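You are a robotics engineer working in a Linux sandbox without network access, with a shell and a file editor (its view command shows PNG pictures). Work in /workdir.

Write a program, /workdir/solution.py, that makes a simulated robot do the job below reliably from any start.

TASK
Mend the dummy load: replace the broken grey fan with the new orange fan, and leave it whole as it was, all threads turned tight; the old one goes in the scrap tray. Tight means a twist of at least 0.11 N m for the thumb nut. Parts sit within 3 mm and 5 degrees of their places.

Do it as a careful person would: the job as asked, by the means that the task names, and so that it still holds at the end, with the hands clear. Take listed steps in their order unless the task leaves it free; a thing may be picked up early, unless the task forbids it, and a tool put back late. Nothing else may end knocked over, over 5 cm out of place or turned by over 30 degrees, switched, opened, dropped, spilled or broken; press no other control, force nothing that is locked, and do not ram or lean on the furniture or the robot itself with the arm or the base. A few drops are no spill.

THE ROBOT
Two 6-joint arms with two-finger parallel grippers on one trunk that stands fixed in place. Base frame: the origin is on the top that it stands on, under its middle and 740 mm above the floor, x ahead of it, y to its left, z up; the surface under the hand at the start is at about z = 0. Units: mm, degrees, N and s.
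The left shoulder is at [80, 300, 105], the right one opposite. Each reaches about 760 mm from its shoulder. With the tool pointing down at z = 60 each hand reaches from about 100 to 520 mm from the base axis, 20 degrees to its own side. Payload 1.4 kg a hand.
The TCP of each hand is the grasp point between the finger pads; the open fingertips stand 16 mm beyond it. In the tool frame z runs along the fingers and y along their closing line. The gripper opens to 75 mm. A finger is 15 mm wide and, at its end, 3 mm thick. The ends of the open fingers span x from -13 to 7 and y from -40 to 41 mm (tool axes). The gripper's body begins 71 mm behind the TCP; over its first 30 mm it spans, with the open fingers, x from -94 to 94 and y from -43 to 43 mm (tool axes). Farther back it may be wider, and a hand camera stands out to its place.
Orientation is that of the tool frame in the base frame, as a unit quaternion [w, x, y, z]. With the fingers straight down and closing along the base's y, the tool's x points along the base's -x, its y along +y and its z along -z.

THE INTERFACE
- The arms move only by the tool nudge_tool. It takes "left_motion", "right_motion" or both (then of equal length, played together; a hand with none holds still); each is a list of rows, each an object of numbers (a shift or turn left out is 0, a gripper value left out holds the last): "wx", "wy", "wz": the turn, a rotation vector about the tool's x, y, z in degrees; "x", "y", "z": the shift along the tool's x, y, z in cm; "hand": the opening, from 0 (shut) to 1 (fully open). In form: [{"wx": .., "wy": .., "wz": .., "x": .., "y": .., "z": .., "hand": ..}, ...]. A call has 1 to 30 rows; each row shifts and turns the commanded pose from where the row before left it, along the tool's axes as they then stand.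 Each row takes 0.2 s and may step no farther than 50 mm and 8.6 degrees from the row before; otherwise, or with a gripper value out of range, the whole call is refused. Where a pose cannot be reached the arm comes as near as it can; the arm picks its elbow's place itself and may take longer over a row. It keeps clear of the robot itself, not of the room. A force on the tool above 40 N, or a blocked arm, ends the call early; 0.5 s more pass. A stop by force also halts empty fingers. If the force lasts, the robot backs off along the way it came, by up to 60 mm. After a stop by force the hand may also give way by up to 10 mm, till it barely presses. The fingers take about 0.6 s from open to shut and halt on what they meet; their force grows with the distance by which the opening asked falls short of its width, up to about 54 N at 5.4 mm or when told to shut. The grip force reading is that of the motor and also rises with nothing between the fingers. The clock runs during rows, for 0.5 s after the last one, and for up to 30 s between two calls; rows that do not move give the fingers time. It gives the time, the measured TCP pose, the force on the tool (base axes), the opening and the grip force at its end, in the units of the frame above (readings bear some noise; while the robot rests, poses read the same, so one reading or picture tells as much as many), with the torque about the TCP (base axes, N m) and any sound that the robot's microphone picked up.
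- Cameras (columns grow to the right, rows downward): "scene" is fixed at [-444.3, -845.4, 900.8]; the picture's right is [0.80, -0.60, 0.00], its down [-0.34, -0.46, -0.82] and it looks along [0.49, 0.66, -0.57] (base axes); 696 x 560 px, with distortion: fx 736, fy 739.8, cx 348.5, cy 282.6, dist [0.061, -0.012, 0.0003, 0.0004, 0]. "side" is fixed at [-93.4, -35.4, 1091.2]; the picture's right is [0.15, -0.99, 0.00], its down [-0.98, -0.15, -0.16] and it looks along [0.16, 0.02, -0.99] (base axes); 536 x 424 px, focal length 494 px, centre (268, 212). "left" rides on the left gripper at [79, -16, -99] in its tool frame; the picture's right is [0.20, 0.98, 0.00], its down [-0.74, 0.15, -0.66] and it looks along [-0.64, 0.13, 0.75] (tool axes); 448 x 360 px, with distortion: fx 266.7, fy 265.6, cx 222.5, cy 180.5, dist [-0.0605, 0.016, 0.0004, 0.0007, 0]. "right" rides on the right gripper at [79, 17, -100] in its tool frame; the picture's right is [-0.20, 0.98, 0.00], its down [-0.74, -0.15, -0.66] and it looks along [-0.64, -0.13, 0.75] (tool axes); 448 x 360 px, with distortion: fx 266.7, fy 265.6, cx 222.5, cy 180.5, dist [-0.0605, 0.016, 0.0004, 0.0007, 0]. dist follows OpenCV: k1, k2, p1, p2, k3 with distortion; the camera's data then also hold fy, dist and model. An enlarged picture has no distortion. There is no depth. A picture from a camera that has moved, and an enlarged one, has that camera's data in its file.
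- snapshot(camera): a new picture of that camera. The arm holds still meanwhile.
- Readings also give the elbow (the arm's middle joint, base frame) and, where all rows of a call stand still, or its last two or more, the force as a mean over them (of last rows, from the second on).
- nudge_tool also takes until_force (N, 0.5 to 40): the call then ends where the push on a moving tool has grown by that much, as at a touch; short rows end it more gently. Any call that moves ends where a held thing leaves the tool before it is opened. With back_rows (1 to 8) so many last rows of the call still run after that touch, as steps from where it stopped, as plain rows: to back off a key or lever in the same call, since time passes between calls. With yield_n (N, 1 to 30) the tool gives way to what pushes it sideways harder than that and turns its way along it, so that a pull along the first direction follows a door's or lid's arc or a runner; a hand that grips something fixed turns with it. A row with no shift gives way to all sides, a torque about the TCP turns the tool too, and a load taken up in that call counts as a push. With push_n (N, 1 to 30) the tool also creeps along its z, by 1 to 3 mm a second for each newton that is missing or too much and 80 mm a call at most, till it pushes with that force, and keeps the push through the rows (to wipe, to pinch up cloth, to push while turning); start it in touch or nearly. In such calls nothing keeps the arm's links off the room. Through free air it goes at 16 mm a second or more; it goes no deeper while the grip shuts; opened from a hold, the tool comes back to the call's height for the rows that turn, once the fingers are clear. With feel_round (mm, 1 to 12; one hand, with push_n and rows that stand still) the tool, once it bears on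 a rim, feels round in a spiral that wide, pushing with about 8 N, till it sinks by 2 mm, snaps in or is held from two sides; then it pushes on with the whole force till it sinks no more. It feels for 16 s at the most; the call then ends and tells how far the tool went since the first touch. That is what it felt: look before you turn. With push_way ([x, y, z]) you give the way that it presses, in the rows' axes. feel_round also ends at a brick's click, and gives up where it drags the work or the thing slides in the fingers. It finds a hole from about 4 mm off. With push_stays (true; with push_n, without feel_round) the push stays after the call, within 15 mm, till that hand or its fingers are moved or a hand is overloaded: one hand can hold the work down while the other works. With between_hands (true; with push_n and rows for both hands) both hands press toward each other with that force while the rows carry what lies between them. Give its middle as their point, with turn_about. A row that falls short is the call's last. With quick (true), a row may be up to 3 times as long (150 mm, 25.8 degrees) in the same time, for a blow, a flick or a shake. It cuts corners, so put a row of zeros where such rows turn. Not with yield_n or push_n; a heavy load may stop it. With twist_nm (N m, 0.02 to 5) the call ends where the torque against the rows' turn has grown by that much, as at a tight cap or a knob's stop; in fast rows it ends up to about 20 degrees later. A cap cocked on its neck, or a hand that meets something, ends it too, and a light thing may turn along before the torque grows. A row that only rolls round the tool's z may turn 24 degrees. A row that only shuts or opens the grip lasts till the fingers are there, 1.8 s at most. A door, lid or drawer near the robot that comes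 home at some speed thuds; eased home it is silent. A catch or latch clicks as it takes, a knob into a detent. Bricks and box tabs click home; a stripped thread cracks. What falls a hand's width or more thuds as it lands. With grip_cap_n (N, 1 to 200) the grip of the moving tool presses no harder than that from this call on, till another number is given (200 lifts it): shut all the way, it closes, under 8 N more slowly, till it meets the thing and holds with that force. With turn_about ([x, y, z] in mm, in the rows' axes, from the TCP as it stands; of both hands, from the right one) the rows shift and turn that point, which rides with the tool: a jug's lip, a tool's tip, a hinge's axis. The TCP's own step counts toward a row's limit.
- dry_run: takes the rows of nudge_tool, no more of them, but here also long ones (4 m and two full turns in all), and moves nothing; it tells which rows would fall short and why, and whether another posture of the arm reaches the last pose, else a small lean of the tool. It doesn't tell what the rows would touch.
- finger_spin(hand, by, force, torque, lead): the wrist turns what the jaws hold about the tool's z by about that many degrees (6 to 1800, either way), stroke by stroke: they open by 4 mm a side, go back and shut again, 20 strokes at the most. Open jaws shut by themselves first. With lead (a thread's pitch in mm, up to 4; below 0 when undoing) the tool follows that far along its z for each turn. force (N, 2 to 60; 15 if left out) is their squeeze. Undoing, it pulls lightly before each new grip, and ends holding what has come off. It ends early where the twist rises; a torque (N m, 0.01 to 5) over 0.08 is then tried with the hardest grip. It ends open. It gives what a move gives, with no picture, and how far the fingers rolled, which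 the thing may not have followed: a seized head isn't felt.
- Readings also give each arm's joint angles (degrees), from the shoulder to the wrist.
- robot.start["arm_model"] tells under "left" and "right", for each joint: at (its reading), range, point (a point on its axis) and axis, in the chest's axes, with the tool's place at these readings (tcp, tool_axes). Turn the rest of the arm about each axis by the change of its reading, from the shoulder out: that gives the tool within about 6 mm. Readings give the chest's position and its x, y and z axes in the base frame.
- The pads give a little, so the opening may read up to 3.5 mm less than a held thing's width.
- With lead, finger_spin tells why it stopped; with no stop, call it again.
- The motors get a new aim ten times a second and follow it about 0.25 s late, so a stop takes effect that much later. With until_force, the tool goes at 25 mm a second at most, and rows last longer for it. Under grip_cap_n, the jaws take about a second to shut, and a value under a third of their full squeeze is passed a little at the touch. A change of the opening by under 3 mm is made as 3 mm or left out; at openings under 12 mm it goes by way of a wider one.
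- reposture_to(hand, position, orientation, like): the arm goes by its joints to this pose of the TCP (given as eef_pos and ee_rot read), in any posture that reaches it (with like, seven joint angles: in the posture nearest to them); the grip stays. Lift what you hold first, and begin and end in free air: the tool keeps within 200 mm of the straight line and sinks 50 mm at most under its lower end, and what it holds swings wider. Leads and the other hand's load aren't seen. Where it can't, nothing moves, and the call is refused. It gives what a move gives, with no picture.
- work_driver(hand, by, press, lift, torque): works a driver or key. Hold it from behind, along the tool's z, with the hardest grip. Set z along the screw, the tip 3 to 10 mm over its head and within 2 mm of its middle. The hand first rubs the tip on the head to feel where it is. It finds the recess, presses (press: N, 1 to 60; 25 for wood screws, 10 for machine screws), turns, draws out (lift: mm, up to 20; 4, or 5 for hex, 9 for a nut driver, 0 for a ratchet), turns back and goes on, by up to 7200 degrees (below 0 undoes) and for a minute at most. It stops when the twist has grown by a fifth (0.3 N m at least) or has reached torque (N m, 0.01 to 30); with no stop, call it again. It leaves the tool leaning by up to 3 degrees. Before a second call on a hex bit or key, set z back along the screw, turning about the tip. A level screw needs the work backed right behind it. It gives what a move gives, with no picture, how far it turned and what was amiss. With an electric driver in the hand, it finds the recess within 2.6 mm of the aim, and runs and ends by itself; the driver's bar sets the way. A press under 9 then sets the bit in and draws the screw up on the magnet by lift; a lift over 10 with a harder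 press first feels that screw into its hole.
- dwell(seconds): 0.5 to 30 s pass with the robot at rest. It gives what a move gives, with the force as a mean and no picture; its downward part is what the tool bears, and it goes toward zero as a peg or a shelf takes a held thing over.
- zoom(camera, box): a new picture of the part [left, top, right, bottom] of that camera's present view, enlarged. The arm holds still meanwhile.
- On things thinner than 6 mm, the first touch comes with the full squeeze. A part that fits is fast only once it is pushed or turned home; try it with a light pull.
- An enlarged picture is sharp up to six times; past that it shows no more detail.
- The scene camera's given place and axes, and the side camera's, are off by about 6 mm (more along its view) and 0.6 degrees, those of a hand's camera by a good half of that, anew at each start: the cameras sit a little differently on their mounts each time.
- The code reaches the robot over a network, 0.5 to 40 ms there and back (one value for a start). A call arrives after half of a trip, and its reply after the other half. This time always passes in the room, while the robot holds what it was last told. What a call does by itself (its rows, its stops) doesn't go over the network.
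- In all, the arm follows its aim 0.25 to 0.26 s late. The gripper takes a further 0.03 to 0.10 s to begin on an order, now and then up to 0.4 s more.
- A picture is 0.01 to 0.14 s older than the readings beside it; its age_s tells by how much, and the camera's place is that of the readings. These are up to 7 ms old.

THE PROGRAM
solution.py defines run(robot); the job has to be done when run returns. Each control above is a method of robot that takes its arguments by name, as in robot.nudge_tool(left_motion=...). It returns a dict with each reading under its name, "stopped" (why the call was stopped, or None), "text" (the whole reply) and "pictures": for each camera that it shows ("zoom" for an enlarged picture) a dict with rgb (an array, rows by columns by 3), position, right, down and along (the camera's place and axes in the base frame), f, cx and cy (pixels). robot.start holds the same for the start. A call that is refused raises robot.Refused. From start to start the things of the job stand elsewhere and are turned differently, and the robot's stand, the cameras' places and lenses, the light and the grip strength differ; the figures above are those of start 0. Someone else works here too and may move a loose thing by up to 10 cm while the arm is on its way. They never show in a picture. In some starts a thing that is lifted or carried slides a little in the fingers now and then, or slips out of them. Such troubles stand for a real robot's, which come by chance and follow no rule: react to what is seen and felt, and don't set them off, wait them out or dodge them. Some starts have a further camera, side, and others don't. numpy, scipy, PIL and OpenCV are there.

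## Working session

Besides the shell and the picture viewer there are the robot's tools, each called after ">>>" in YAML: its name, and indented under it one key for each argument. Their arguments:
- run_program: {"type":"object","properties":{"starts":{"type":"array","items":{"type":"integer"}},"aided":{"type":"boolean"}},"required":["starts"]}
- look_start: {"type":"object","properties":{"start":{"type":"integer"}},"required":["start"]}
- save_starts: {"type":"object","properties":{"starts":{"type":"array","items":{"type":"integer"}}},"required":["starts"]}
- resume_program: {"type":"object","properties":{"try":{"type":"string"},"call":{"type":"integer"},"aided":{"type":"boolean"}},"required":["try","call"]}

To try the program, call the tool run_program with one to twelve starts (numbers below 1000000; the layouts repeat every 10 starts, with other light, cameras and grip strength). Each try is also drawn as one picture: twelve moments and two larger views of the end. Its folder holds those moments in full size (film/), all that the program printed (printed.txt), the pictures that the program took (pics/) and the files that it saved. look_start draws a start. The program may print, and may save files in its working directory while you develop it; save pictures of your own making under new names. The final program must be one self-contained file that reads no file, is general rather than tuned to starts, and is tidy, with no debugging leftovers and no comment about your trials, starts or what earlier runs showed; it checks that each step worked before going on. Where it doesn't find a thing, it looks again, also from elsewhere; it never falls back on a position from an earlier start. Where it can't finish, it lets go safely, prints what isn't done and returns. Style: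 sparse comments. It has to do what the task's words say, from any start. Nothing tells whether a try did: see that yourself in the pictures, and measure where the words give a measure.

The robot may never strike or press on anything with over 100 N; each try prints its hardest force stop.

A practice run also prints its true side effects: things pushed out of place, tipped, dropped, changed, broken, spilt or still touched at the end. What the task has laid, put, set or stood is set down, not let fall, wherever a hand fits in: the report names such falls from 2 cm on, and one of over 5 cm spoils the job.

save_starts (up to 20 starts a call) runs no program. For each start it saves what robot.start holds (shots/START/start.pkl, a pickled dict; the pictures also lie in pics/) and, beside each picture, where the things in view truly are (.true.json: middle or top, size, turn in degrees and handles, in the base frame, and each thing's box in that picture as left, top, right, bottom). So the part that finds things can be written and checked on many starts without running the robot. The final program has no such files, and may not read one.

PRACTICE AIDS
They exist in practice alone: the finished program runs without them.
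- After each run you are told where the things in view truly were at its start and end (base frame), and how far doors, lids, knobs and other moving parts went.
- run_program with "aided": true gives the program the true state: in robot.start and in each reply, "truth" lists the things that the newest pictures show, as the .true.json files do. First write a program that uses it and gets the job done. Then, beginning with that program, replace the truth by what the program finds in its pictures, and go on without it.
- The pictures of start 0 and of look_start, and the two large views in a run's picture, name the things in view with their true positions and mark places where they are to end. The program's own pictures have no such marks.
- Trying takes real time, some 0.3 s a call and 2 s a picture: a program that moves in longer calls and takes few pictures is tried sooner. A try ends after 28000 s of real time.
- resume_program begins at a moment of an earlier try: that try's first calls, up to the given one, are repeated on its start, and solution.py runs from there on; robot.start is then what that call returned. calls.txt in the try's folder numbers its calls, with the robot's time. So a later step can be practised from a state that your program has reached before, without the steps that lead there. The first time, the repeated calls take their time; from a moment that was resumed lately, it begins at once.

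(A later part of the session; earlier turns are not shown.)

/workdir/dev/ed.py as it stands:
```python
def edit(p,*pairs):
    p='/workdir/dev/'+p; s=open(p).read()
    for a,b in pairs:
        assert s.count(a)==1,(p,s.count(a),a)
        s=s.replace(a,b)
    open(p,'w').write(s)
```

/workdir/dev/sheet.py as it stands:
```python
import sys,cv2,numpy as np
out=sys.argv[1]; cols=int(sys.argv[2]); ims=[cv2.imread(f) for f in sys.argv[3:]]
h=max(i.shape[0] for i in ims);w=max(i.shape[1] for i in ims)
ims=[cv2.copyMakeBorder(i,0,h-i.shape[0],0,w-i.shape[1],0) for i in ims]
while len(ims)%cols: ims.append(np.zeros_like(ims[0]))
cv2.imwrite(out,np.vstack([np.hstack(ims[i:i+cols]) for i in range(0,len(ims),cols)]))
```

View /workdir/v/up1.jpg

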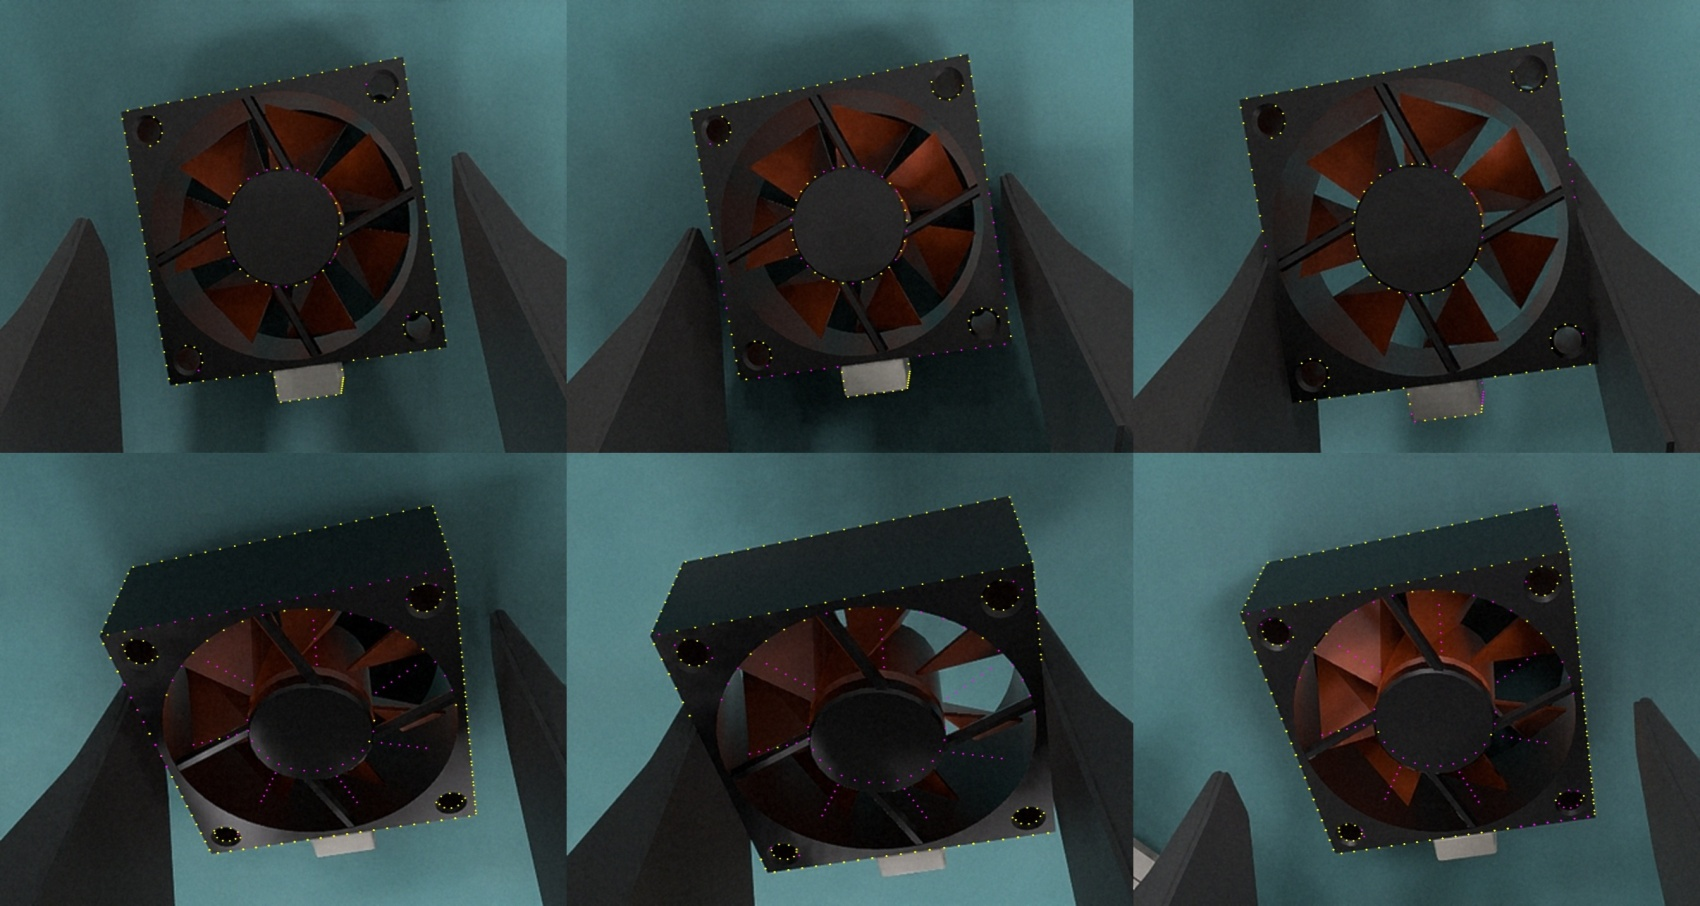

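```bash
cd /workdir; dev/final; wc -l solution.py; awk 'length>120{print FILENAME": "FNR": "length}' solution.py; grep -n "say(\|brief\|traceback\|checkpoint\|tilt_of\|open(\|# dev" solution.py; python3 - <<'EOF'
import ast,collections
src=open('/workdir/solution.py').read(); t=ast.parse(src)
import builtins
names=collections.Counter(n.id for n in ast.walk(t) if isinstance(n,ast.Name) and isinstance(n.ctx,ast.Load))
attrs=collections.Counter(n.attr for n in ast.walk(t) if isinstance(n,ast.Attribute) and isinstance(n.ctx,ast.Load))
for n in ast.walk(t):
    if isinstance(n,(ast.FunctionDef,ast.ClassDef)) and not names[n.name] and not attrs[n.name] and not n.name.startswith('__'): print('unused def',n.name)
    if isinstance(n,ast.Attribute) and isinstance(n.ctx,ast.Store) and not attrs[n.attr]: print('unused attr',n.attr,n.lineno)
for f in ast.walk(t):
    if isinstance(f,ast.FunctionDef):
        st={n.id for n in ast.walk(f) if isinstance(n,ast.Name) and isinstance(n.ctx,ast.Store)}|{a.arg for a in f.args.args}
        ld={n.id for n in ast.walk(f) if isinstance(n,ast.Name) and isinstance(n.ctx,ast.Load)}
        if st-ld-{'_','self'}: print('unused var',f.name,st-ld-{'_','self'})
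defined={n.id for n in ast.walk(t) if isinstance(n,ast.Name) and isinstance(n.ctx,ast.Store)}|{n.name for n in ast.walk(t) if isinstance(n,(ast.FunctionDef,ast.ClassDef))}|{n.arg for n in ast.walk(t) if isinstance(n,ast.arg)}|{(a.asname or a.name) for n in ast.walk(t) if isinstance(n,(ast.Import,ast.ImportFrom)) for a in n.names}|{n.name for n in ast.walk(t) if isinstance(n,ast.ExceptHandler)}|set(dir(builtins))
print('undefined',set(names)-defined)
for n in t.body:
    if isinstance(n,ast.Assign):
        for x in ast.walk(n.targets[0]):
            if isinstance(x,ast.Name) and not names[x.id]: print('unused const',x.id)
EOF
diff dev/final_037.py solution.py | grep -c '^[<>]'; cat dev/p3_chain.py dev/p4_arm.py
```

```text
2147 solution.py
undefined set()
149


# ---------------------------------------------------------------- arms

JOINTS = [0, 1, 3, 4, 5, 6]


class Chain:
    """An arm's kinematics. Joint angles and poses may come in stacks."""

    def __init__(self, model, chest):
        self.at = np.array(model["at"])[JOINTS]
        self.limits = np.array(model["range"])[JOINTS]
        self.points = np.array(model["point"])[JOINTS] + chest
        self.axes = unit(np.array(model["axis"])[JOINTS])
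        self.skews = np.cross(np.eye(3), self.axes[:, None])
        self.tool = pose(np.array(model["tcp"]) + chest, nearest_rotation(np.array(model["tool_axes"]).T))
        self.base = self.points[0, :2]

    def links(self, q):
        """The tool's pose, and the joints' axes and points."""
        angles = np.radians(q - self.at)[..., None, None]
        turns = np.eye(3) + np.sin(angles) * self.skews + (1 - np.cos(angles)) * (self.skews @ self.skews)
        T, axes, points = np.tile(np.eye(4), np.shape(q)[:-1] + (1, 1)), [], []
        for i in range(6):
            axes.append(T[..., :3, :3] @ self.axes[i])
            points.append(T[..., :3, :3] @ self.points[i] + T[..., :3, 3])
            T[..., :3, :3] = T[..., :3, :3] @ turns[..., i, :, :]
            T[..., :3, 3] = points[i] - T[..., :3, :3] @ self.points[i]
        return T @ self.tool, np.stack(axes, -2), np.stack(points, -2)

    def state(self, q):
        """The tool's pose and its Jacobian (per degree)."""
        T, axes, points = self.links(q)
        shifts = np.radians(np.cross(axes, T[..., None, :3, 3] - points))
        return T, np.concatenate([shifts, axes], -1).swapaxes(-1, -2)

    def forward(self, q):
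        return self.links(q)[0]

    def bearing(self, p):
        return np.degrees(np.arctan2(p[..., 1] - self.base[1], p[..., 0] - self.base[0]))

    def solve(self, T, q=None):
        """Joint angles for the pose, whatever the limits; NaN if the arm is too short."""
        if q is None:
            bearing = self.bearing(T[..., :3, 3])
            roll = wrap(np.degrees(np.arctan2(-T[..., 0, 1], T[..., 1, 1])) - bearing)
            q = np.stack(np.broadcast_arrays(bearing * self.axes[0, 2], 15, 90, 75, 90, roll * self.axes[5, 2]), -1)
        q = np.nan_to_num(np.array(q, float), nan=45)
        for _ in range(14):
            F, J = self.state(q)
            e = gap(F, T)
            solved = np.abs(e).max(-1, keepdims=True) < 0.005
            if solved.all():
                break
            Jt = J.swapaxes(-1, -2)
            d = np.linalg.solve(Jt @ J + 1e-4 * np.eye(6), Jt @ e[..., None])[..., 0]
            q += d * 25 / np.maximum(np.abs(d).max(-1, keepdims=True), 25)
        return np.where(solved, q, np.nan)

    def slack(self, q):
        """Degrees left to the nearest joint limit."""
        return np.nan_to_num(np.minimum(q - self.limits[:, 0], self.limits[:, 1] - q).min(-1), nan=-90)

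SHORT = "out of reach"


def carried_to(J, tool, point):
    """The tool's Jacobian, for a point that rides with the tool."""
    return np.vstack([J[:3] + np.radians(np.cross(J[3:].T, point - tool[:3, 3])).T, J[3:]])


class Arm:
    """One arm. Its true joint angles are the read ones plus offsets, which the cameras find out."""

    def __init__(self, robot, side):
        self.robot, self.side = robot, side
        start = robot.start
        self.chain = Chain(start["arm_model"][side], np.array(start["chest position"]))
        self.offset = np.zeros(6)
        # How far the aim has to lead each joint, upward and downward, before friction lets it move.
        self.lead = np.array([[0.4, 0.85, 0.9, 0.65, 0.72, 0.8], [0.4, 1.05, 1.0, 0.75, 0.72, 0.85]])
        self.aim = None
        self.held = None
        self.note(start)
        self.view = Picture(start["pictures"][side])
        self.mount = self.given = inv(self.read) @ self.view.T
        self.first = self.q
        self.calibrated = False

    def note(self, reply):
        w, x, y, z = reply[self.side + "_ee_rot"]
        self.reply = reply
        self.read = pose(reply[self.side + "_eef_pos"], Rotation.from_quat((x, y, z, w)).as_matrix())
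        self.width = reply[self.side + "_gripper_width"]
        q = np.array(reply[self.side + "_joint angles"])[JOINTS]
        F, J = self.chain.state(q)
        weight = np.array([25, 25, 25, 150, 150, 150])
        self.q = q + np.linalg.solve(J.T * weight @ J + 500 * np.eye(6), J.T * weight @ gap(F, self.read))
        return reply

    @property
    def joints(self):
        return self.q + self.offset

    @property
    def tool(self):
        return self.chain.forward(self.joints)

    def slack(self, q):
        return self.chain.slack(q - self.offset)

    def resync(self):
        """Sets the aim, which cannot be read, to where the arm is."""
        T = self.chain.forward(self.q)
        x, y, z, w = Rotation.from_matrix(T[:3, :3]).as_quat().tolist()
        self.aim = self.q.copy()
        self.note(self.robot.reposture_to(hand=self.side, position=T[:3, 3].tolist(), orientation=[w, x, y, z],
                                          like=self.reply[self.side + "_joint angles"]))

    def nudge(self, rows, **options):
        reply = self.note(self.robot.nudge_tool(**{self.side + "_motion": rows}, **options))
        stopped = reply["stopped"] or (SHORT if SHORT in reply["text"] else None)
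        if stopped or "push_n" in options:
            self.aim = None
        if self.held and (self.width < self.held.width - 6 or "left the tool" in (stopped or "")):
            raise Lost(self.release())
        return stopped

    def release(self):
        thing, self.held = self.held, None
        thing.X, thing.in_hand = self.tool @ thing.in_hand, None
        return thing

    def play(self, aims, still=0, width=None, **options):
        """Takes the aim through these joint angles, a row for each. Tells why it was stopped, if it was."""
        rows, A = [], self.chain.forward(self.aim)
        for q in aims:
            B = self.chain.forward(q)
            while True:
                d, w = (B[:3, 3] - A[:3, 3]) @ A[:3, :3], rotvec(inv(A) @ B)
                n = np.ceil(max(norm(d) / 48, norm(w) / (25 if options.get("quick") else 8.4), 1e-6))
                rows.append(dict(zip(("x", "y", "z", "wx", "wy", "wz"), (np.r_[d / 10, w] / n).tolist())))
                A = A @ pose(d / n, rot(w / n))
                if n == 1:
                    break
        rows += [{"x": 0.0} for _ in range(still)]
        if width is not None:
            rows[0]["hand"] = float(np.clip(width / 75, 0, 1))
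        if len(aims):
            self.aim = np.array(aims[-1])
        for i in range(0, len(rows), 30):
            stopped = self.nudge(rows[i:i + 30], **options)
            if stopped:
                return stopped

    def follow(self, path, still=1, **options):
        """Moves through true joint angles, the aim leading each joint by its friction."""
        if self.aim is None:
            self.resync()
        at, aim, aims, way = self.q.copy(), self.aim.copy(), [], np.zeros(6)
        for q in path:
            q = np.clip(q - self.offset, self.chain.limits[:, 0] + 1.1, self.chain.limits[:, 1] - 1.1)
            moves = np.abs(q - at) > 0.04
            way = np.where(moves, np.sign(q - at), way)
            at = np.where(moves, q, at)
            aim = np.where(moves, q + np.where(way > 0, self.lead[0], -self.lead[1]),
                           np.clip(aim, at - 0.8 * self.lead[1], at + 0.8 * self.lead[0]))
            aims.append(aim)
        return self.play(aims, still, **options)

    def line(self, T, step=20.0, start=None):
        """True joint angles along the straight way to a tool pose."""
        q = self.joints if start is None else start
        A = self.chain.forward(q)
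        e = gap(A, T)
        n = int(max(norm(e[:3]) / step, norm(e[3:]) / min(7.0, step / 2))) + 1
        path = []
        for k in np.arange(1, n + 1) / n:
            q = self.chain.solve(pose(A[:3, 3] + k * e[:3], rot(k * e[3:]) @ A[:3, :3]), q)
            if self.slack(q) < -2:
                raise Trouble("a place is out of the arm's reach")
            path.append(q)
        return path

    def go(self, T, step=20.0, **options):
        return self.follow(self.line(T, step), **options)

    def settle(self, T, within=(0.5, 0.5, 1.0, 0.6, 0.6, 0.6), point=(0, 0, 16), tries=5):
        """Brings a point of the tool close to its place at T, moving as few joints as will do."""
        within = np.array(within, float)
        subsets = [list(c) for n in range(1, 7) for c in itertools.combinations(range(6), n)]
        for attempt in range(tries + 1):
            tool, J = self.chain.state(self.joints)
            e = gap(tool @ pose(point), T @ pose(point)) / within
            if max(norm(e[:2]), abs(e[2]), norm(e[3:5]), abs(e[5])) < 1:
                return True
            if attempt == tries:
                return False
            J = carried_to(J, tool, apply(tool, point)) / within[:, None]
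            options = []
            for s in subsets:
                d = np.linalg.solve(J[:, s].T @ J[:, s] + 0.01 * np.eye(len(s)), J[:, s].T @ e)
                options.append((np.sum((J[:, s] @ d - e) ** 2) + np.sum((0.09 * J[:, s]) ** 2), s, d))
            _, s, d = min(options, key=lambda o: o[0])
            before, goal = self.q, self.joints
            goal[s] += d
            if np.abs(d).max() > 12 or self.follow([goal]):
                return False
            for j, step in zip(s, d):
                way = np.sign(step)
                if abs(step) > 0.04:
                    short = way * (goal[j] - self.joints[j])
                    stuck = way * (self.q[j] - before[j]) < 0.06
                    change = max(0.08, 0.6 * short) if stuck else 0.4 * short
                    self.lead[int(way < 0), j] = np.clip(self.lead[int(way < 0), j] + change, 0.25, 1.6)

    def grip(self, width, force=None):
        if self.aim is None:
            self.resync()
        self.play([], 1, width, **({} if force is None else {"grip_cap_n": force}))

    def balls(self, Q, width, held=None):
        """Balls (x, y, z, radius) that cover the arm, the hand and what it holds, for each row of joint angles."""
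        blade = [(x, y, z, r) for xs, y, z, r in (((-4, 4), 1.5, 13.5, 2.5), ((-10, -3, 3), 2, 7, 3.5),
                                                  ((-16, -7, 2), 3, -2, 4.5), ((-24, -12, 0), 4, -13, 6),
                                                  ((-36, -19, -2), 7, -28, 9), ((-55, -30, -6), 11, -48, 14),
                                                  ((-86,), 12, -72, 10))
                 for x in xs]
        hand = [(x, side * (width / 2 + y), z, r) for side in (1, -1) for x, y, z, r in blade]
        hand += [(x, y, -88, 18) for x in (-77, -44, -10) for y in (-30, 0, 30)]
        hand += [(-44, 0, z, 40) for z in (-125, -175, -225)]
        hand += [(*self.mount[:3, 3] + (5, 0, -8), 20), (35, 0, -125, 18)]
        if held:
            hand += [(*p, 0) for p in apply(held.in_hand, held.lattice)]
        hand = np.array(hand)
        T, _, joints = self.chain.links(Q)
        P = hand[:, :3] @ T[:, :3, :3].swapaxes(1, 2) + T[:, None, :3, 3]
        links = [joints[:, i] + k * (joints[:, i + 1] - joints[:, i]) for i in (1, 2, 3) for k in (0.25, 0.5, 0.75, 1)]
        radii = np.r_[hand[:, 3], np.full(len(links), 45.0)]
        return np.concatenate([P, np.stack(links, 1)], 1), radii

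    def folded(self, Q):
        """How far the hand is from its own upper arm, which is thickest at the shoulder."""
        P, radii = self.balls(Q, 75)
        joints = self.chain.links(Q)[2]
        P, bone = P[:, :-12] - joints[:, None, 1], (joints[:, 2] - joints[:, 1])[:, None]
        along = np.clip(np.sum(P * bone, -1) / np.sum(bone * bone, -1), 0, 1)
        apart = np.minimum(norm(P - along[..., None] * bone, axis=-1) - 50, norm(P, axis=-1) - 73)
        return (apart - radii[:-12]).min(1)

    # The hand's camera

    def picture(self, points=None, margin=0.0):
        """A new picture, enlarged to hold the points with a margin (mm) if any are given."""
        for _ in range(4):
            self.view.T = self.tool @ self.mount
            pic = photograph(self.robot, self.side, self.view, points, margin)
            say('crept', norm(pic.eye - (self.read @ self.given)[:3, 3]))
            if norm(pic.eye - (self.read @ self.given)[:3, 3]) < 2:
                break
            self.note(self.robot.dwell(seconds=0.5))
        pic.T = self.view.T
        return pic

    def calibrate(self):
        """Finds how the camera sits on the hand from where it sees the fingers."""
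        nominal, fingers = self.mount, fingers_model(self.width)
        pics = [self.picture(), self.picture(apply(self.tool, [(0, -48, 10), (0, 48, 10), (0, 0, -25)]), 8)]
        pics[0].T = pics[1].T
        fits = [fit(pics, fingers, X, [3] * 3 + [0.3] * 3, (4, 3, 2, 1), prior=self.tool)
                for X in sweep(pics[0], fingers, [self.tool], 12)]
        best = max(fits, key=lambda f: f.share)
        if best.share > 0.6:
            self.mount, self.calibrated = inv(best.X) @ self.tool @ nominal, True
        return best.share

    def in_the_way(self):
        things = [(fingers_model(self.width), self.tool)]
        return things + ([(self.held.model, self.tool @ self.held.in_hand)] if self.held else [])


def photograph(robot, camera, view, points=None, margin=0.0):
    if points is None:
        return Picture(robot.snapshot(camera=camera)["pictures"][camera])
    points = np.asarray(points, float)
    uv = np.clip(view.project(points), 0, view.size)
    pad = margin * view.f[0] / max(view.depth(points).mean(), 50.0)
    low, high = np.maximum(uv.min(0) - pad, 0), np.minimum(uv.max(0) + pad, view.size)
    half = view.size / 2 * np.clip(((high - low) / view.size).max(), 1 / 6, 1)
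    middle = np.clip((low + high) / 2, half, view.size - half)
    corners = np.clip(np.rint([middle - half, middle + half]), 0, view.size).astype(int)
    return Picture(robot.zoom(camera=camera, box=corners.ravel().tolist())["pictures"]["zoom"])
```

```bash
cd /workdir/dev; grep -n "calibrate()" *.py | grep -v final_037; python3 - <<'EOF'
from ed import edit
edit('p4_arm.py',("        return best.share\n",""))
EOF
cd /workdir; dev/final; cp solution.py dev/final_040.py
```

```text
p8_job.py:233:        arm.calibrate()
x1.py:22:    say('calib',a.calibrate())
```

>>> run_program:
  starts: [80,81,82,83,84,85,86,87,88,89]

```text
start 80: the program ran to its end; ended at 831 s after 547 calls; force stops 0; side effects: none; picture: runs/040_start80/film.png
truly, at the start (base frame, mm): dummy load middle [172.0, 105.0, 41.0], turned -97.0 degrees; new orange fan middle [28.0, -119.0, 13.0], turned 65.0 degrees; white fan guard middle [172.0, 105.0, 81.0], turned -97.0 degrees; thumb nut middle [151.0, 133.0, 88.0], turned -97.0 degrees; thumb nut middle [194.0, 77.0, 88.0], turned -97.0 degrees; broken grey fan middle [169.0, 106.0, 61.0], turned -97.0 degrees; scrap tray top [209.0, 352.0, 4.0], turned -61.0 degrees; scrap tray middle [209.0, 352.0, 14.0], turned -61.0 degrees; fan leaflet middle [460.0, 53.0, 133.0], turned -82.0 degrees
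truly, at the end (base frame, mm): dummy load middle [173.0, 105.0, 41.0], turned -97.0 degrees; new orange fan middle [169.0, 107.0, 61.0], turned -97.0 degrees; white fan guard middle [173.0, 106.0, 80.0], turned -97.0 degrees; thumb nut middle [151.0, 133.0, 88.0], turned -100.0 degrees; thumb nut middle [194.0, 77.0, 88.0], turned 30.0 degrees; broken grey fan middle [203.0, 349.0, 17.0], turned -30.0 degrees; scrap tray top [209.0, 352.0, 4.0], turned -61.0 degrees; scrap tray middle [209.0, 352.0, 14.0], turned -61.0 degrees; fan leaflet middle [460.0, 53.0, 133.0], turned -82.0 degrees
Done: the orange fan is in, the guard and the nuts are back on, the grey fan is in the tray.

start 81: the program ran to its end; ended at 805 s after 522 calls; force stops 0; side effects: none; picture: runs/040_start81/film.png
truly, at the start (base frame, mm): dummy load middle [171.0, 69.0, 41.0], turned -62.0 degrees; new orange fan middle [101.0, -149.0, 13.0], turned -140.0 degrees; white fan guard middle [171.0, 69.0, 81.0], turned -62.0 degrees; thumb nut middle [137.0, 79.0, 88.0], turned -62.0 degrees; thumb nut middle [205.0, 58.0, 88.0], turned -62.0 degrees; broken grey fan middle [168.0, 67.0, 61.0], turned -62.0 degrees; scrap tray top [236.0, 324.0, 4.0], turned -78.0 degrees; scrap tray middle [236.0, 324.0, 14.0], turned -78.0 degrees; fan leaflet middle [449.0, 195.0, 133.0], turned -94.0 degrees
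truly, at the end (base frame, mm): dummy load middle [171.0, 69.0, 41.0], turned -63.0 degrees; new orange fan middle [168.0, 68.0, 61.0], turned -63.0 degrees; white fan guard middle [171.0, 69.0, 80.0], turned -63.0 degrees; thumb nut middle [137.0, 79.0, 88.0], turned -116.0 degrees; thumb nut middle [205.0, 58.0, 88.0], turned 57.0 degrees; broken grey fan middle [240.0, 310.0, 17.0], turned 132.0 degrees; scrap tray top [236.0, 324.0, 4.0], turned -78.0 degrees; scrap tray middle [236.0, 324.0, 14.0], turned -78.0 degrees; fan leaflet middle [449.0, 195.0, 133.0], turned -94.0 degrees
Done: the orange fan is in, the guard and the nuts are back on, the grey fan is in the tray.

start 82: the program ran to its end; ended at 960 s after 626 calls; force stops 0; side effects: none; picture: runs/040_start82/film.png
truly, at the start (base frame, mm): dummy load middle [190.0, 20.0, 41.0], turned 137.0 degrees; new orange fan middle [233.0, 248.0, 13.0], turned 10.0 degrees; white fan guard middle [190.0, 20.0, 81.0], turned 137.0 degrees; thumb nut middle [225.0, 21.0, 88.0], turned 137.0 degrees; thumb nut middle [155.0, 18.0, 88.0], turned 137.0 degrees; broken grey fan middle [192.0, 22.0, 61.0], turned 137.0 degrees; scrap tray top [277.0, -204.0, 4.0], turned 87.0 degrees; scrap tray middle [277.0, -204.0, 14.0], turned 87.0 degrees
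truly, at the end (base frame, mm): dummy load middle [190.0, 20.0, 41.0], turned 137.0 degrees; new orange fan middle [192.0, 23.0, 61.0], turned 137.0 degrees; white fan guard middle [190.0, 20.0, 80.0], turned 137.0 degrees; thumb nut middle [153.0, 185.0, 12.0], turned 178.0 degrees; thumb nut middle [155.0, 18.0, 88.0], turned -74.0 degrees; broken grey fan middle [280.0, -191.0, 17.0], turned 26.0 degrees; scrap tray top [277.0, -204.0, 4.0], turned 87.0 degrees; scrap tray middle [277.0, -204.0, 14.0], turned 87.0 degrees
Stopped, as the thumb nut is not where it was. Not done: fit and tighten thumb nut 2.

start 83: the program ran to its end; ended at 724 s after 492 calls; force stops 0; side effects: none; picture: runs/040_start83/film.png
truly, at the start (base frame, mm): dummy load middle [342.0, 303.0, 41.0], turned -79.0 degrees; new orange fan middle [135.0, 28.0, 13.0], turned 62.0 degrees; white fan guard middle [342.0, 303.0, 81.0], turned -79.0 degrees; thumb nut middle [313.0, 322.0, 88.0], turned -79.0 degrees; thumb nut middle [372.0, 283.0, 88.0], turned -79.0 degrees; broken grey fan middle [339.0, 302.0, 61.0], turned -79.0 degrees; scrap tray top [436.0, 555.0, 4.0], turned -111.0 degrees; fan leaflet middle [534.0, 117.0, 133.0], turned -124.0 degrees; scrap tray middle [436.0, 555.0, 14.0], turned -111.0 degrees
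truly, at the end (base frame, mm): dummy load middle [342.0, 303.0, 41.0], turned -79.0 degrees; new orange fan middle [338.0, 302.0, 61.0], turned -79.0 degrees; white fan guard middle [342.0, 303.0, 80.0], turned -79.0 degrees; thumb nut middle [313.0, 322.0, 88.0], turned -169.0 degrees; thumb nut middle [372.0, 283.0, 88.0], turned 51.0 degrees; broken grey fan middle [427.0, 542.0, 17.0], turned -141.0 degrees; scrap tray top [436.0, 555.0, 4.0], turned -111.0 degrees; scrap tray middle [436.0, 555.0, 14.0], turned -111.0 degrees; fan leaflet middle [534.0, 117.0, 133.0], turned -124.0 degrees
Done: the orange fan is in, the guard and the nuts are back on, the grey fan is in the tray.

start 84: the program ran to its end; ended at 738 s after 484 calls; force stops 0; side effects: none; picture: runs/040_start84/film.png
truly, at the start (base frame, mm): dummy load middle [332.0, 331.0, 41.0], turned -169.0 degrees; new orange fan middle [140.0, 47.0, 13.0], turned 89.0 degrees; white fan guard middle [332.0, 331.0, 81.0], turned -169.0 degrees; thumb nut middle [352.0, 361.0, 88.0], turned -169.0 degrees; thumb nut middle [313.0, 302.0, 88.0], turned -169.0 degrees; broken grey fan middle [332.0, 335.0, 61.0], turned -169.0 degrees; scrap tray top [446.0, 518.0, 4.0], turned -133.0 degrees; fan leaflet middle [479.0, 134.0, 133.0], turned -140.0 degrees; scrap tray middle [446.0, 518.0, 14.0], turned -133.0 degrees
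truly, at the end (base frame, mm): dummy load middle [332.0, 331.0, 41.0], turned -169.0 degrees; new orange fan middle [331.0, 335.0, 61.0], turned -169.0 degrees; white fan guard middle [332.0, 331.0, 80.0], turned -169.0 degrees; thumb nut middle [352.0, 361.0, 88.0], turned -50.0 degrees; thumb nut middle [312.0, 302.0, 88.0], turned 146.0 degrees; broken grey fan middle [432.0, 509.0, 17.0], turned -163.0 degrees; scrap tray top [446.0, 518.0, 4.0], turned -133.0 degrees; scrap tray middle [446.0, 518.0, 14.0], turned -133.0 degrees; fan leaflet middle [479.0, 134.0, 133.0], turned -140.0 degrees
Done: the orange fan is in, the guard and the nuts are back on, the grey fan is in the tray.

start 85: the program ran to its end; ended at 710 s after 493 calls; force stops 0; side effects: none; picture: runs/040_start85/film.png
truly, at the start (base frame, mm): dummy load middle [338.0, 317.0, 41.0], turned -99.0 degrees; new orange fan middle [212.0, 89.0, 13.0], turned 34.0 degrees; white fan guard middle [338.0, 317.0, 81.0], turned -99.0 degrees; thumb nut middle [318.0, 345.0, 88.0], turned -99.0 degrees; thumb nut middle [359.0, 288.0, 88.0], turned -99.0 degrees; broken grey fan middle [335.0, 317.0, 61.0], turned -99.0 degrees; scrap tray top [491.0, 497.0, 4.0], turned -128.0 degrees; scrap tray middle [491.0, 497.0, 14.0], turned -128.0 degrees; fan leaflet middle [463.0, 39.0, 133.0], turned -153.0 degrees
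truly, at the end (base frame, mm): dummy load middle [338.0, 317.0, 41.0], turned -99.0 degrees; new orange fan middle [334.0, 317.0, 61.0], turned -99.0 degrees; white fan guard middle [338.0, 317.0, 80.0], turned -99.0 degrees; thumb nut middle [318.0, 345.0, 88.0], turned 170.0 degrees; thumb nut middle [359.0, 288.0, 88.0], turned 77.0 degrees; broken grey fan middle [478.0, 487.0, 17.0], turned -158.0 degrees; scrap tray top [491.0, 497.0, 4.0], turned -128.0 degrees; scrap tray middle [491.0, 497.0, 14.0], turned -128.0 degrees; fan leaflet middle [463.0, 39.0, 133.0], turned -153.0 degrees
Done: the orange fan is in, the guard and the nuts are back on, the grey fan is in the tray.

start 86: the program ran to its end; ended at 871 s after 631 calls; force stops 0; side effects: none; picture: runs/040_start86/film.png
truly, at the start (base frame, mm): dummy load middle [170.0, -21.0, 41.0], turned -119.0 degrees; new orange fan middle [243.0, -321.0, 13.0], turned 28.0 degrees; white fan guard middle [170.0, -21.0, 81.0], turned -119.0 degrees; thumb nut middle [160.0, 13.0, 88.0], turned -119.0 degrees; thumb nut middle [179.0, -55.0, 88.0], turned -119.0 degrees; broken grey fan middle [167.0, -20.0, 61.0], turned -119.0 degrees; scrap tray top [256.0, 260.0, 4.0], turned -82.0 degrees; scrap tray middle [256.0, 260.0, 14.0], turned -82.0 degrees; fan leaflet middle [454.0, -116.0, 133.0], turned -92.0 degrees
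truly, at the end (base frame, mm): dummy load middle [169.0, -21.0, 41.0], turned -119.0 degrees; new orange fan middle [167.0, -20.0, 61.0], turned -119.0 degrees; white fan guard middle [169.0, -22.0, 80.0], turned -119.0 degrees; thumb nut middle [160.0, 13.0, 88.0], turned 32.0 degrees; thumb nut middle [179.0, -55.0, 88.0], turned -3.0 degrees; broken grey fan middle [252.0, 259.0, 17.0], turned -52.0 degrees; scrap tray top [256.0, 260.0, 4.0], turned -82.0 degrees; scrap tray middle [256.0, 260.0, 14.0], turned -82.0 degrees; fan leaflet middle [454.0, -116.0, 133.0], turned -92.0 degrees
Done: the orange fan is in, the guard and the nuts are back on, the grey fan is in the tray.

start 87: the program ran to its end; ended at 760 s after 513 calls; force stops 0; side effects: none; picture: runs/040_start87/film.png
truly, at the start (base frame, mm): dummy load middle [325.0, 254.0, 41.0], turned -112.0 degrees; new orange fan middle [105.0, 78.0, 13.0], turned 112.0 degrees; white fan guard middle [325.0, 254.0, 81.0], turned -112.0 degrees; thumb nut middle [311.0, 286.0, 88.0], turned -112.0 degrees; thumb nut middle [339.0, 221.0, 88.0], turned -112.0 degrees; broken grey fan middle [322.0, 255.0, 61.0], turned -112.0 degrees; scrap tray top [384.0, 493.0, 4.0], turned -167.0 degrees; scrap tray middle [384.0, 493.0, 14.0], turned -167.0 degrees; fan leaflet middle [563.0, 115.0, 133.0], turned -141.0 degrees
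truly, at the end (base frame, mm): dummy load middle [325.0, 254.0, 41.0], turned -112.0 degrees; new orange fan middle [321.0, 256.0, 61.0], turned -112.0 degrees; white fan guard middle [324.0, 254.0, 80.0], turned -112.0 degrees; thumb nut middle [311.0, 286.0, 88.0], turned -117.0 degrees; thumb nut middle [339.0, 221.0, 88.0], turned 44.0 degrees; broken grey fan middle [363.0, 488.0, 17.0], turned -77.0 degrees; scrap tray top [384.0, 493.0, 4.0], turned -167.0 degrees; scrap tray middle [384.0, 493.0, 14.0], turned -167.0 degrees; fan leaflet middle [563.0, 115.0, 133.0], turned -141.0 degrees
Done: the orange fan is in, the guard and the nuts are back on, the grey fan is in the tray.

start 88: the program ran to its end; ended at 776 s after 511 calls; force stops 0; side effects: none; picture: runs/040_start88/film.png
truly, at the start (base frame, mm): dummy load middle [184.0, -133.0, 41.0], turned -45.0 degrees; new orange fan middle [261.0, 52.0, 13.0], turned 66.0 degrees; white fan guard middle [184.0, -133.0, 81.0], turned -45.0 degrees; thumb nut middle [149.0, -133.0, 88.0], turned -45.0 degrees; thumb nut middle [219.0, -133.0, 88.0], turned -45.0 degrees; broken grey fan middle [182.0, -136.0, 61.0], turned -45.0 degrees; scrap tray top [172.0, 184.0, 4.0], turned -89.0 degrees; scrap tray middle [172.0, 184.0, 14.0], turned -89.0 degrees; fan leaflet middle [452.0, -41.0, 133.0], turned -98.0 degrees
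truly, at the end (base frame, mm): dummy load middle [184.0, -133.0, 41.0], turned -45.0 degrees; new orange fan middle [181.0, -136.0, 61.0], turned -45.0 degrees; white fan guard middle [183.0, -133.0, 80.0], turned -45.0 degrees; thumb nut middle [149.0, -133.0, 88.0], turned -71.0 degrees; thumb nut middle [219.0, -133.0, 88.0], turned -89.0 degrees; broken grey fan middle [167.0, 169.0, 17.0], turned -118.0 degrees; scrap tray top [172.0, 184.0, 4.0], turned -89.0 degrees; scrap tray middle [172.0, 184.0, 14.0], turned -89.0 degrees; fan leaflet middle [452.0, -41.0, 133.0], turned -98.0 degrees
Done: the orange fan is in, the guard and the nuts are back on, the grey fan is in the tray.

start 89: the program ran to its end; ended at 782 s after 532 calls; force stops 0; side effects: none; picture: runs/040_start89/film.png
truly, at the start (base frame, mm): dummy load middle [167.0, 124.0, 41.0], turned -68.0 degrees; new orange fan middle [186.0, -73.0, 13.0], turned 153.0 degrees; white fan guard middle [167.0, 124.0, 81.0], turned -68.0 degrees; thumb nut middle [135.0, 139.0, 88.0], turned -68.0 degrees; thumb nut middle [200.0, 110.0, 88.0], turned -68.0 degrees; broken grey fan middle [164.0, 123.0, 61.0], turned -68.0 degrees; scrap tray top [219.0, 392.0, 4.0], turned -90.0 degrees; scrap tray middle [219.0, 392.0, 14.0], turned -90.0 degrees; fan leaflet middle [463.0, 52.0, 133.0], turned -75.0 degrees
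truly, at the end (base frame, mm): dummy load middle [167.0, 125.0, 41.0], turned -69.0 degrees; new orange fan middle [164.0, 124.0, 61.0], turned -69.0 degrees; white fan guard middle [167.0, 126.0, 80.0], turned -69.0 degrees; thumb nut middle [135.0, 139.0, 88.0], turned 48.0 degrees; thumb nut middle [199.0, 111.0, 88.0], turned -110.0 degrees; broken grey fan middle [215.0, 404.0, 17.0], turned 0.0 degrees; scrap tray top [219.0, 392.0, 4.0], turned -90.0 degrees; scrap tray middle [219.0, 392.0, 14.0], turned -90.0 degrees; fan leaflet middle [463.0, 52.0, 133.0], turned -75.0 degrees
Done: the orange fan is in, the guard and the nuts are back on, the grey fan is in the tray.
```

```bash
cd /workdir; ls runs/040_start82; wc -l runs/040_start82/calls.txt; sed -n '470,626p' runs/040_start82/calls.txt | cut -c1-150 | awk 'NR%1==0' | head -160; ls runs/040_start82/pics | tail -5
```

```text
calls.txt
film
film.png
pics
printed.txt
solution.py
626 runs/040_start82/calls.txt
470 685.2 s nudge_tool
471 686.5 s nudge_tool
472 686.5 s zoom
473 688.0 s nudge_tool
474 689.3 s nudge_tool
475 689.3 s snapshot
476 689.3 s snapshot
477 689.3 s snapshot
478 689.9 s zoom
479 694.6 s zoom
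480 697.0 s zoom
481 699.5 s zoom
482 701.8 s zoom
483 706.2 s nudge_tool
484 706.2 s zoom
485 707.6 s nudge_tool
486 707.6 s zoom
487 708.6 s nudge_tool
488 709.9 s nudge_tool
489 709.9 s zoom
490 710.9 s nudge_tool
491 711.8 s nudge_tool
492 711.8 s zoom
493 712.9 s nudge_tool
494 714.2 s nudge_tool
495 714.2 s snapshot
496 714.2 s snapshot
497 714.2 s snapshot
498 714.7 s zoom
499 719.8 s zoom
500 721.9 s zoom
501 724.5 s zoom
502 726.7 s zoom
503 735.7 s nudge_tool
504 738.2 s nudge_tool
505 738.2 s snapshot
506 738.2 s snapshot
507 738.3 s snapshot
508 738.8 s zoom
509 744.1 s zoom
510 746.7 s zoom
511 748.9 s zoom
512 758.1 s nudge_tool
513 760.2 s nudge_tool
514 760.2 s zoom
515 761.7 s nudge_tool
516 761.7 s zoom
517 762.7 s nudge_tool
518 764.0 s nudge_tool
519 764.0 s zoom
520 765.0 s nudge_tool
521 766.3 s nudge_tool
522 766.3 s snapshot
523 766.3 s snapshot
524 766.4 s snapshot
525 766.9 s zoom
526 771.7 s zoom
527 774.1 s zoom
528 776.7 s zoom
529 778.9 s zoom
530 787.8 s nudge_tool
531 790.1 s nudge_tool
532 790.1 s snapshot
533 790.1 s snapshot
534 790.1 s snapshot
535 790.7 s zoom
536 795.9 s zoom
537 798.5 s zoom
538 800.9 s zoom
539 810.3 s nudge_tool
540 812.4 s nudge_tool
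541 812.4 s zoom
542 813.9 s nudge_tool
543 813.9 s zoom
544 814.9 s nudge_tool
545 816.2 s nudge_tool
546 816.2 s zoom
547 817.2 s nudge_tool
548 818.1 s nudge_tool
549 818.1 s zoom
550 820.0 s nudge_tool
551 821.3 s nudge_tool
552 821.3 s snapshot
553 821.3 s snapshot
554 821.3 s snapshot
555 821.8 s zoom
556 826.6 s zoom
557 828.9 s zoom
558 831.4 s zoom
559 833.8 s zoom
560 842.8 s nudge_tool
561 844.9 s nudge_tool
562 844.9 s snapshot
563 844.9 s snapshot
564 845.0 s snapshot
565 845.6 s zoom
566 851.4 s zoom
567 854.1 s zoom
568 856.6 s zoom
569 866.2 s nudge_tool
570 868.3 s nudge_tool
571 868.3 s zoom
572 869.7 s nudge_tool
573 869.7 s zoom
574 870.8 s nudge_tool
575 871.7 s nudge_tool
576 873.0 s nudge_tool
577 873.0 s zoom
578 874.4 s nudge_tool
579 875.7 s nudge_tool
580 875.7 s snapshot
581 875.8 s snapshot
582 875.8 s snapshot
583 876.2 s zoom
584 881.1 s zoom
585 883.3 s zoom
586 885.8 s zoom
587 888.0 s zoom
588 892.4 s nudge_tool
589 892.4 s zoom
590 893.8 s nudge_tool
591 893.8 s zoom
592 894.8 s nudge_tool
593 896.1 s nudge_tool
594 896.1 s zoom
595 897.6 s nudge_tool
596 898.9 s nudge_tool
597 898.9 s snapshot
598 898.9 s snapshot
599 898.9 s snapshot
600 899.5 s zoom
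601 904.5 s zoom
602 906.9 s zoom
603 909.1 s zoom
604 911.3 s zoom
605 920.1 s nudge_tool
606 922.6 s nudge_tool
607 922.6 s snapshot
608 922.6 s snapshot
609 922.7 s snapshot
610 923.2 s zoom
611 928.0 s zoom
612 930.4 s zoom
613 932.7 s zoom
614 942.1 s nudge_tool
615 944.2 s nudge_tool
616 944.2 s zoom
617 945.7 s nudge_tool
618 945.7 s zoom
619 946.7 s nudge_tool
620 947.6 s nudge_tool
621 948.9 s nudge_tool
622 948.9 s zoom
623 950.8 s nudge_tool
624 952.1 s nudge_tool
625 956.2 s nudge_tool
626 960.0 s nudge_tool
662_zoom.png
664_zoom.json
664_zoom.png
668_zoom.json
668_zoom.png
```

View /workdir/runs/040_start82/film.png

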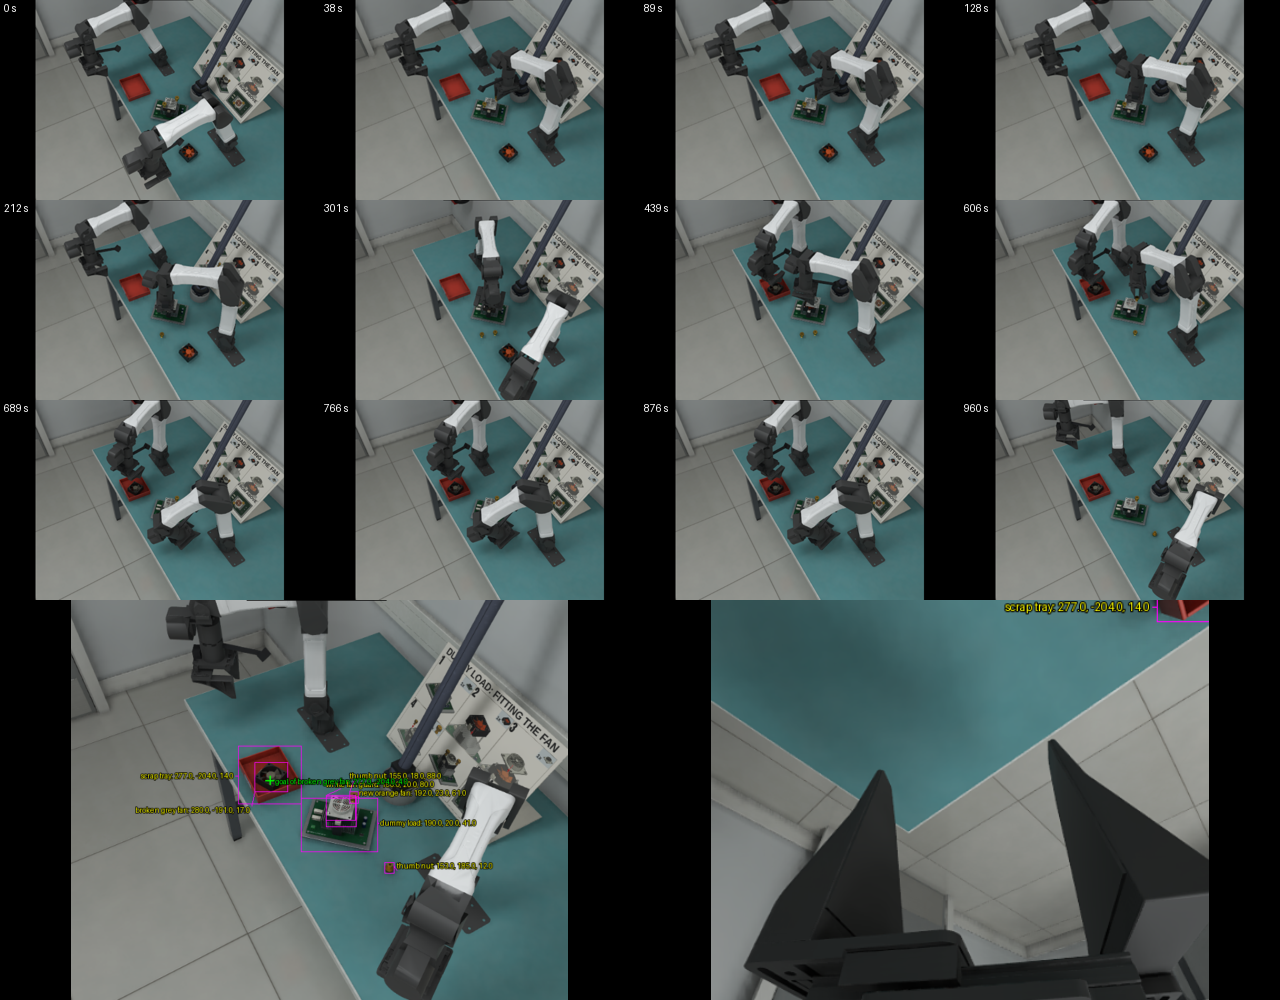

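```bash
cd /workdir; ls runs/040_start82/pics/*.png | sed 's/.*\///' | tail -95 | tr '\n' ' '
```

```text
522_scene.png 523_side.png 524_zoom.png 525_zoom.png 526_zoom.png 527_zoom.png 528_zoom.png 530_zoom.png 532_zoom.png 535_zoom.png 538_zoom.png 541_left.png 542_scene.png 543_side.png 544_zoom.png 545_zoom.png 546_zoom.png 547_zoom.png 548_zoom.png 551_left.png 552_scene.png 553_side.png 554_zoom.png 555_zoom.png 556_zoom.png 557_zoom.png 560_zoom.png 562_zoom.png 565_zoom.png 568_left.png 569_scene.png 570_side.png 571_zoom.png 572_zoom.png 573_zoom.png 574_zoom.png 575_zoom.png 578_left.png 579_scene.png 580_side.png 581_zoom.png 582_zoom.png 583_zoom.png 584_zoom.png 587_zoom.png 589_zoom.png 592_zoom.png 595_zoom.png 598_left.png 599_scene.png 600_side.png 601_zoom.png 602_zoom.png 603_zoom.png 604_zoom.png 605_zoom.png 608_left.png 609_scene.png 610_side.png 611_zoom.png 612_zoom.png 613_zoom.png 614_zoom.png 617_zoom.png 619_zoom.png 623_zoom.png 626_left.png 627_scene.png 628_side.png 629_zoom.png 630_zoom.png 631_zoom.png 632_zoom.png 633_zoom.png 635_zoom.png 637_zoom.png 640_zoom.png 643_left.png 644_scene.png 645_side.png 646_zoom.png 647_zoom.png 648_zoom.png 649_zoom.png 650_zoom.png 653_left.png 654_scene.png 655_side.png 656_zoom.png 657_zoom.png 658_zoom.png 659_zoom.png 662_zoom.png 664_zoom.png 668_zoom.png 
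```

```bash
cd /workdir; p=runs/040_start82/pics; ls $p/*.png | sed 's/.*\///' | tail -104 | head -10 | tr '\n' ' '; python3 dev/sheet.py v/n82.jpg 4 $p/513_zoom.png $p/515_zoom.png $p/518_zoom.png $p/524_zoom.png $p/530_zoom.png $p/532_zoom.png $p/535_zoom.png $p/538_zoom.png $p/544_zoom.png $p/662_zoom.png $p/664_zoom.png $p/668_zoom.png
```

```text
506_side.png 507_zoom.png 508_zoom.png 509_zoom.png 510_zoom.png 512_zoom.png 514_zoom.png 518_zoom.png 521_left.png 522_scene.png [ WARN:0@0.011] global loadsave.cpp:275 findDecoder imread_('runs/040_start82/pics/513_zoom.png'): can't open/read file: check file path/integrity
[ WARN:0@0.011] global loadsave.cpp:275 findDecoder imread_('runs/040_start82/pics/515_zoom.png'): can't open/read file: check file path/integrity
Traceback (most recent call last):
  File "/workdir/dev/sheet.py", line 3, in <module>
    h=max(i.shape[0] for i in ims);w=max(i.shape[1] for i in ims)
  File "/workdir/dev/sheet.py", line 3, in <genexpr>
    h=max(i.shape[0] for i in ims);w=max(i.shape[1] for i in ims)
          ^^^^^^^
AttributeError: 'NoneType' object has no attribute 'shape'
```

View /workdir/v/n82.jpg

```text
The path /workdir/v/n82.jpg does not exist. Please provide a valid path.
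```

```bash
cd /workdir; p=runs/040_start82/pics; ls $p/*.png | sed 's/.*\///' | tail -120 | head -18 | tr '\n' ' '; python3 dev/sheet.py v/n82.jpg 4 $p/512_zoom.png $p/514_zoom.png $p/518_zoom.png $p/524_zoom.png $p/530_zoom.png $p/532_zoom.png $p/535_zoom.png $p/538_zoom.png $p/544_zoom.png $p/662_zoom.png $p/664_zoom.png $p/668_zoom.png
```

```text
481_zoom.png 482_zoom.png 483_zoom.png 484_zoom.png 486_left.png 487_scene.png 488_side.png 489_zoom.png 490_zoom.png 491_zoom.png 492_zoom.png 495_zoom.png 497_zoom.png 501_zoom.png 504_left.png 505_scene.png 506_side.png 507_zoom.png 
```

View /workdir/v/n82.jpg

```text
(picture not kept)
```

```bash
cd /workdir; p=runs/040_start82/pics; L=$(ls $p/*.png | grep -v "_scene\|_side" | tail -112 | head -24); echo $L | sed 's/runs[^ ]*pics\///g'; python3 dev/sheet.py v/n82b.jpg 6 $L; python3 -c "
import cv2; im=cv2.imread('v/n82b.jpg'); s=1700/im.shape[1]; cv2.imwrite('v/n82b.jpg',cv2.resize(im,None,fx=s,fy=s,interpolation=cv2.INTER_AREA))"; cat $p/518_zoom.json; sed -n '415,470p' runs/040_start82/calls.txt | awk '{printf "%s:%s:%s ", $1,$2,substr($4,1,2)}'
```

```text
369_zoom.png 371_zoom.png 373_zoom.png 374_zoom.png 384_zoom.png 385_zoom.png 399_zoom.png 400_zoom.png 414_zoom.png 415_zoom.png 451_zoom.png 452_zoom.png 471_zoom.png 472_zoom.png 474_zoom.png 478_left.png 481_zoom.png 482_zoom.png 483_zoom.png 484_zoom.png 486_left.png 489_zoom.png 490_zoom.png 491_zoom.png
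{"position": [160.9, 164.5, 149.1], "right": [-0.1908, 0.9643, 0.184], "down": [0.9816, 0.1873, 0.0363], "along": [0.0006, 0.1876, -0.9823], "f": 1154.2, "cx": 226.3, "cy": 282.1, "age_s": 0.029}415:603.0:dw 416:604.1:nu 417:605.1:dw 418:606.1:dw 419:607.2:nu 420:608.2:dw 421:609.2:dw 422:610.0:re 423:611.1:nu 424:612.2:nu 425:612.2:zo 426:612.3:zo 427:618.9:nu 428:618.9:zo 429:620.0:nu 430:621.3:nu 431:622.6:nu 432:622.6:sn 433:622.6:sn 434:622.6:sn 435:623.2:zo 436:625.8:zo 437:628.3:zo 438:630.7:zo 439:637.8:nu 440:637.8:sn 441:637.8:sn 442:637.8:sn 443:638.4:zo 444:643.9:zo 445:646.5:zo 446:648.8:zo 447:658.0:nu 448:660.1:nu 449:660.1:zo 450:661.6:nu 451:661.6:zo 452:662.6:nu 453:663.5:nu 454:664.8:nu 455:664.8:zo 456:665.8:nu 457:667.1:nu 458:667.1:sn 459:667.2:sn 460:667.2:sn 461:667.7:zo 462:672.4:zo 463:674.6:zo 464:676.9:zo 465:681.8:nu 466:681.8:zo 467:683.3:nu 468:683.3:zo 469:684.3:nu 470:685.2:nu 
```

View /workdir/v/n82b.jpg

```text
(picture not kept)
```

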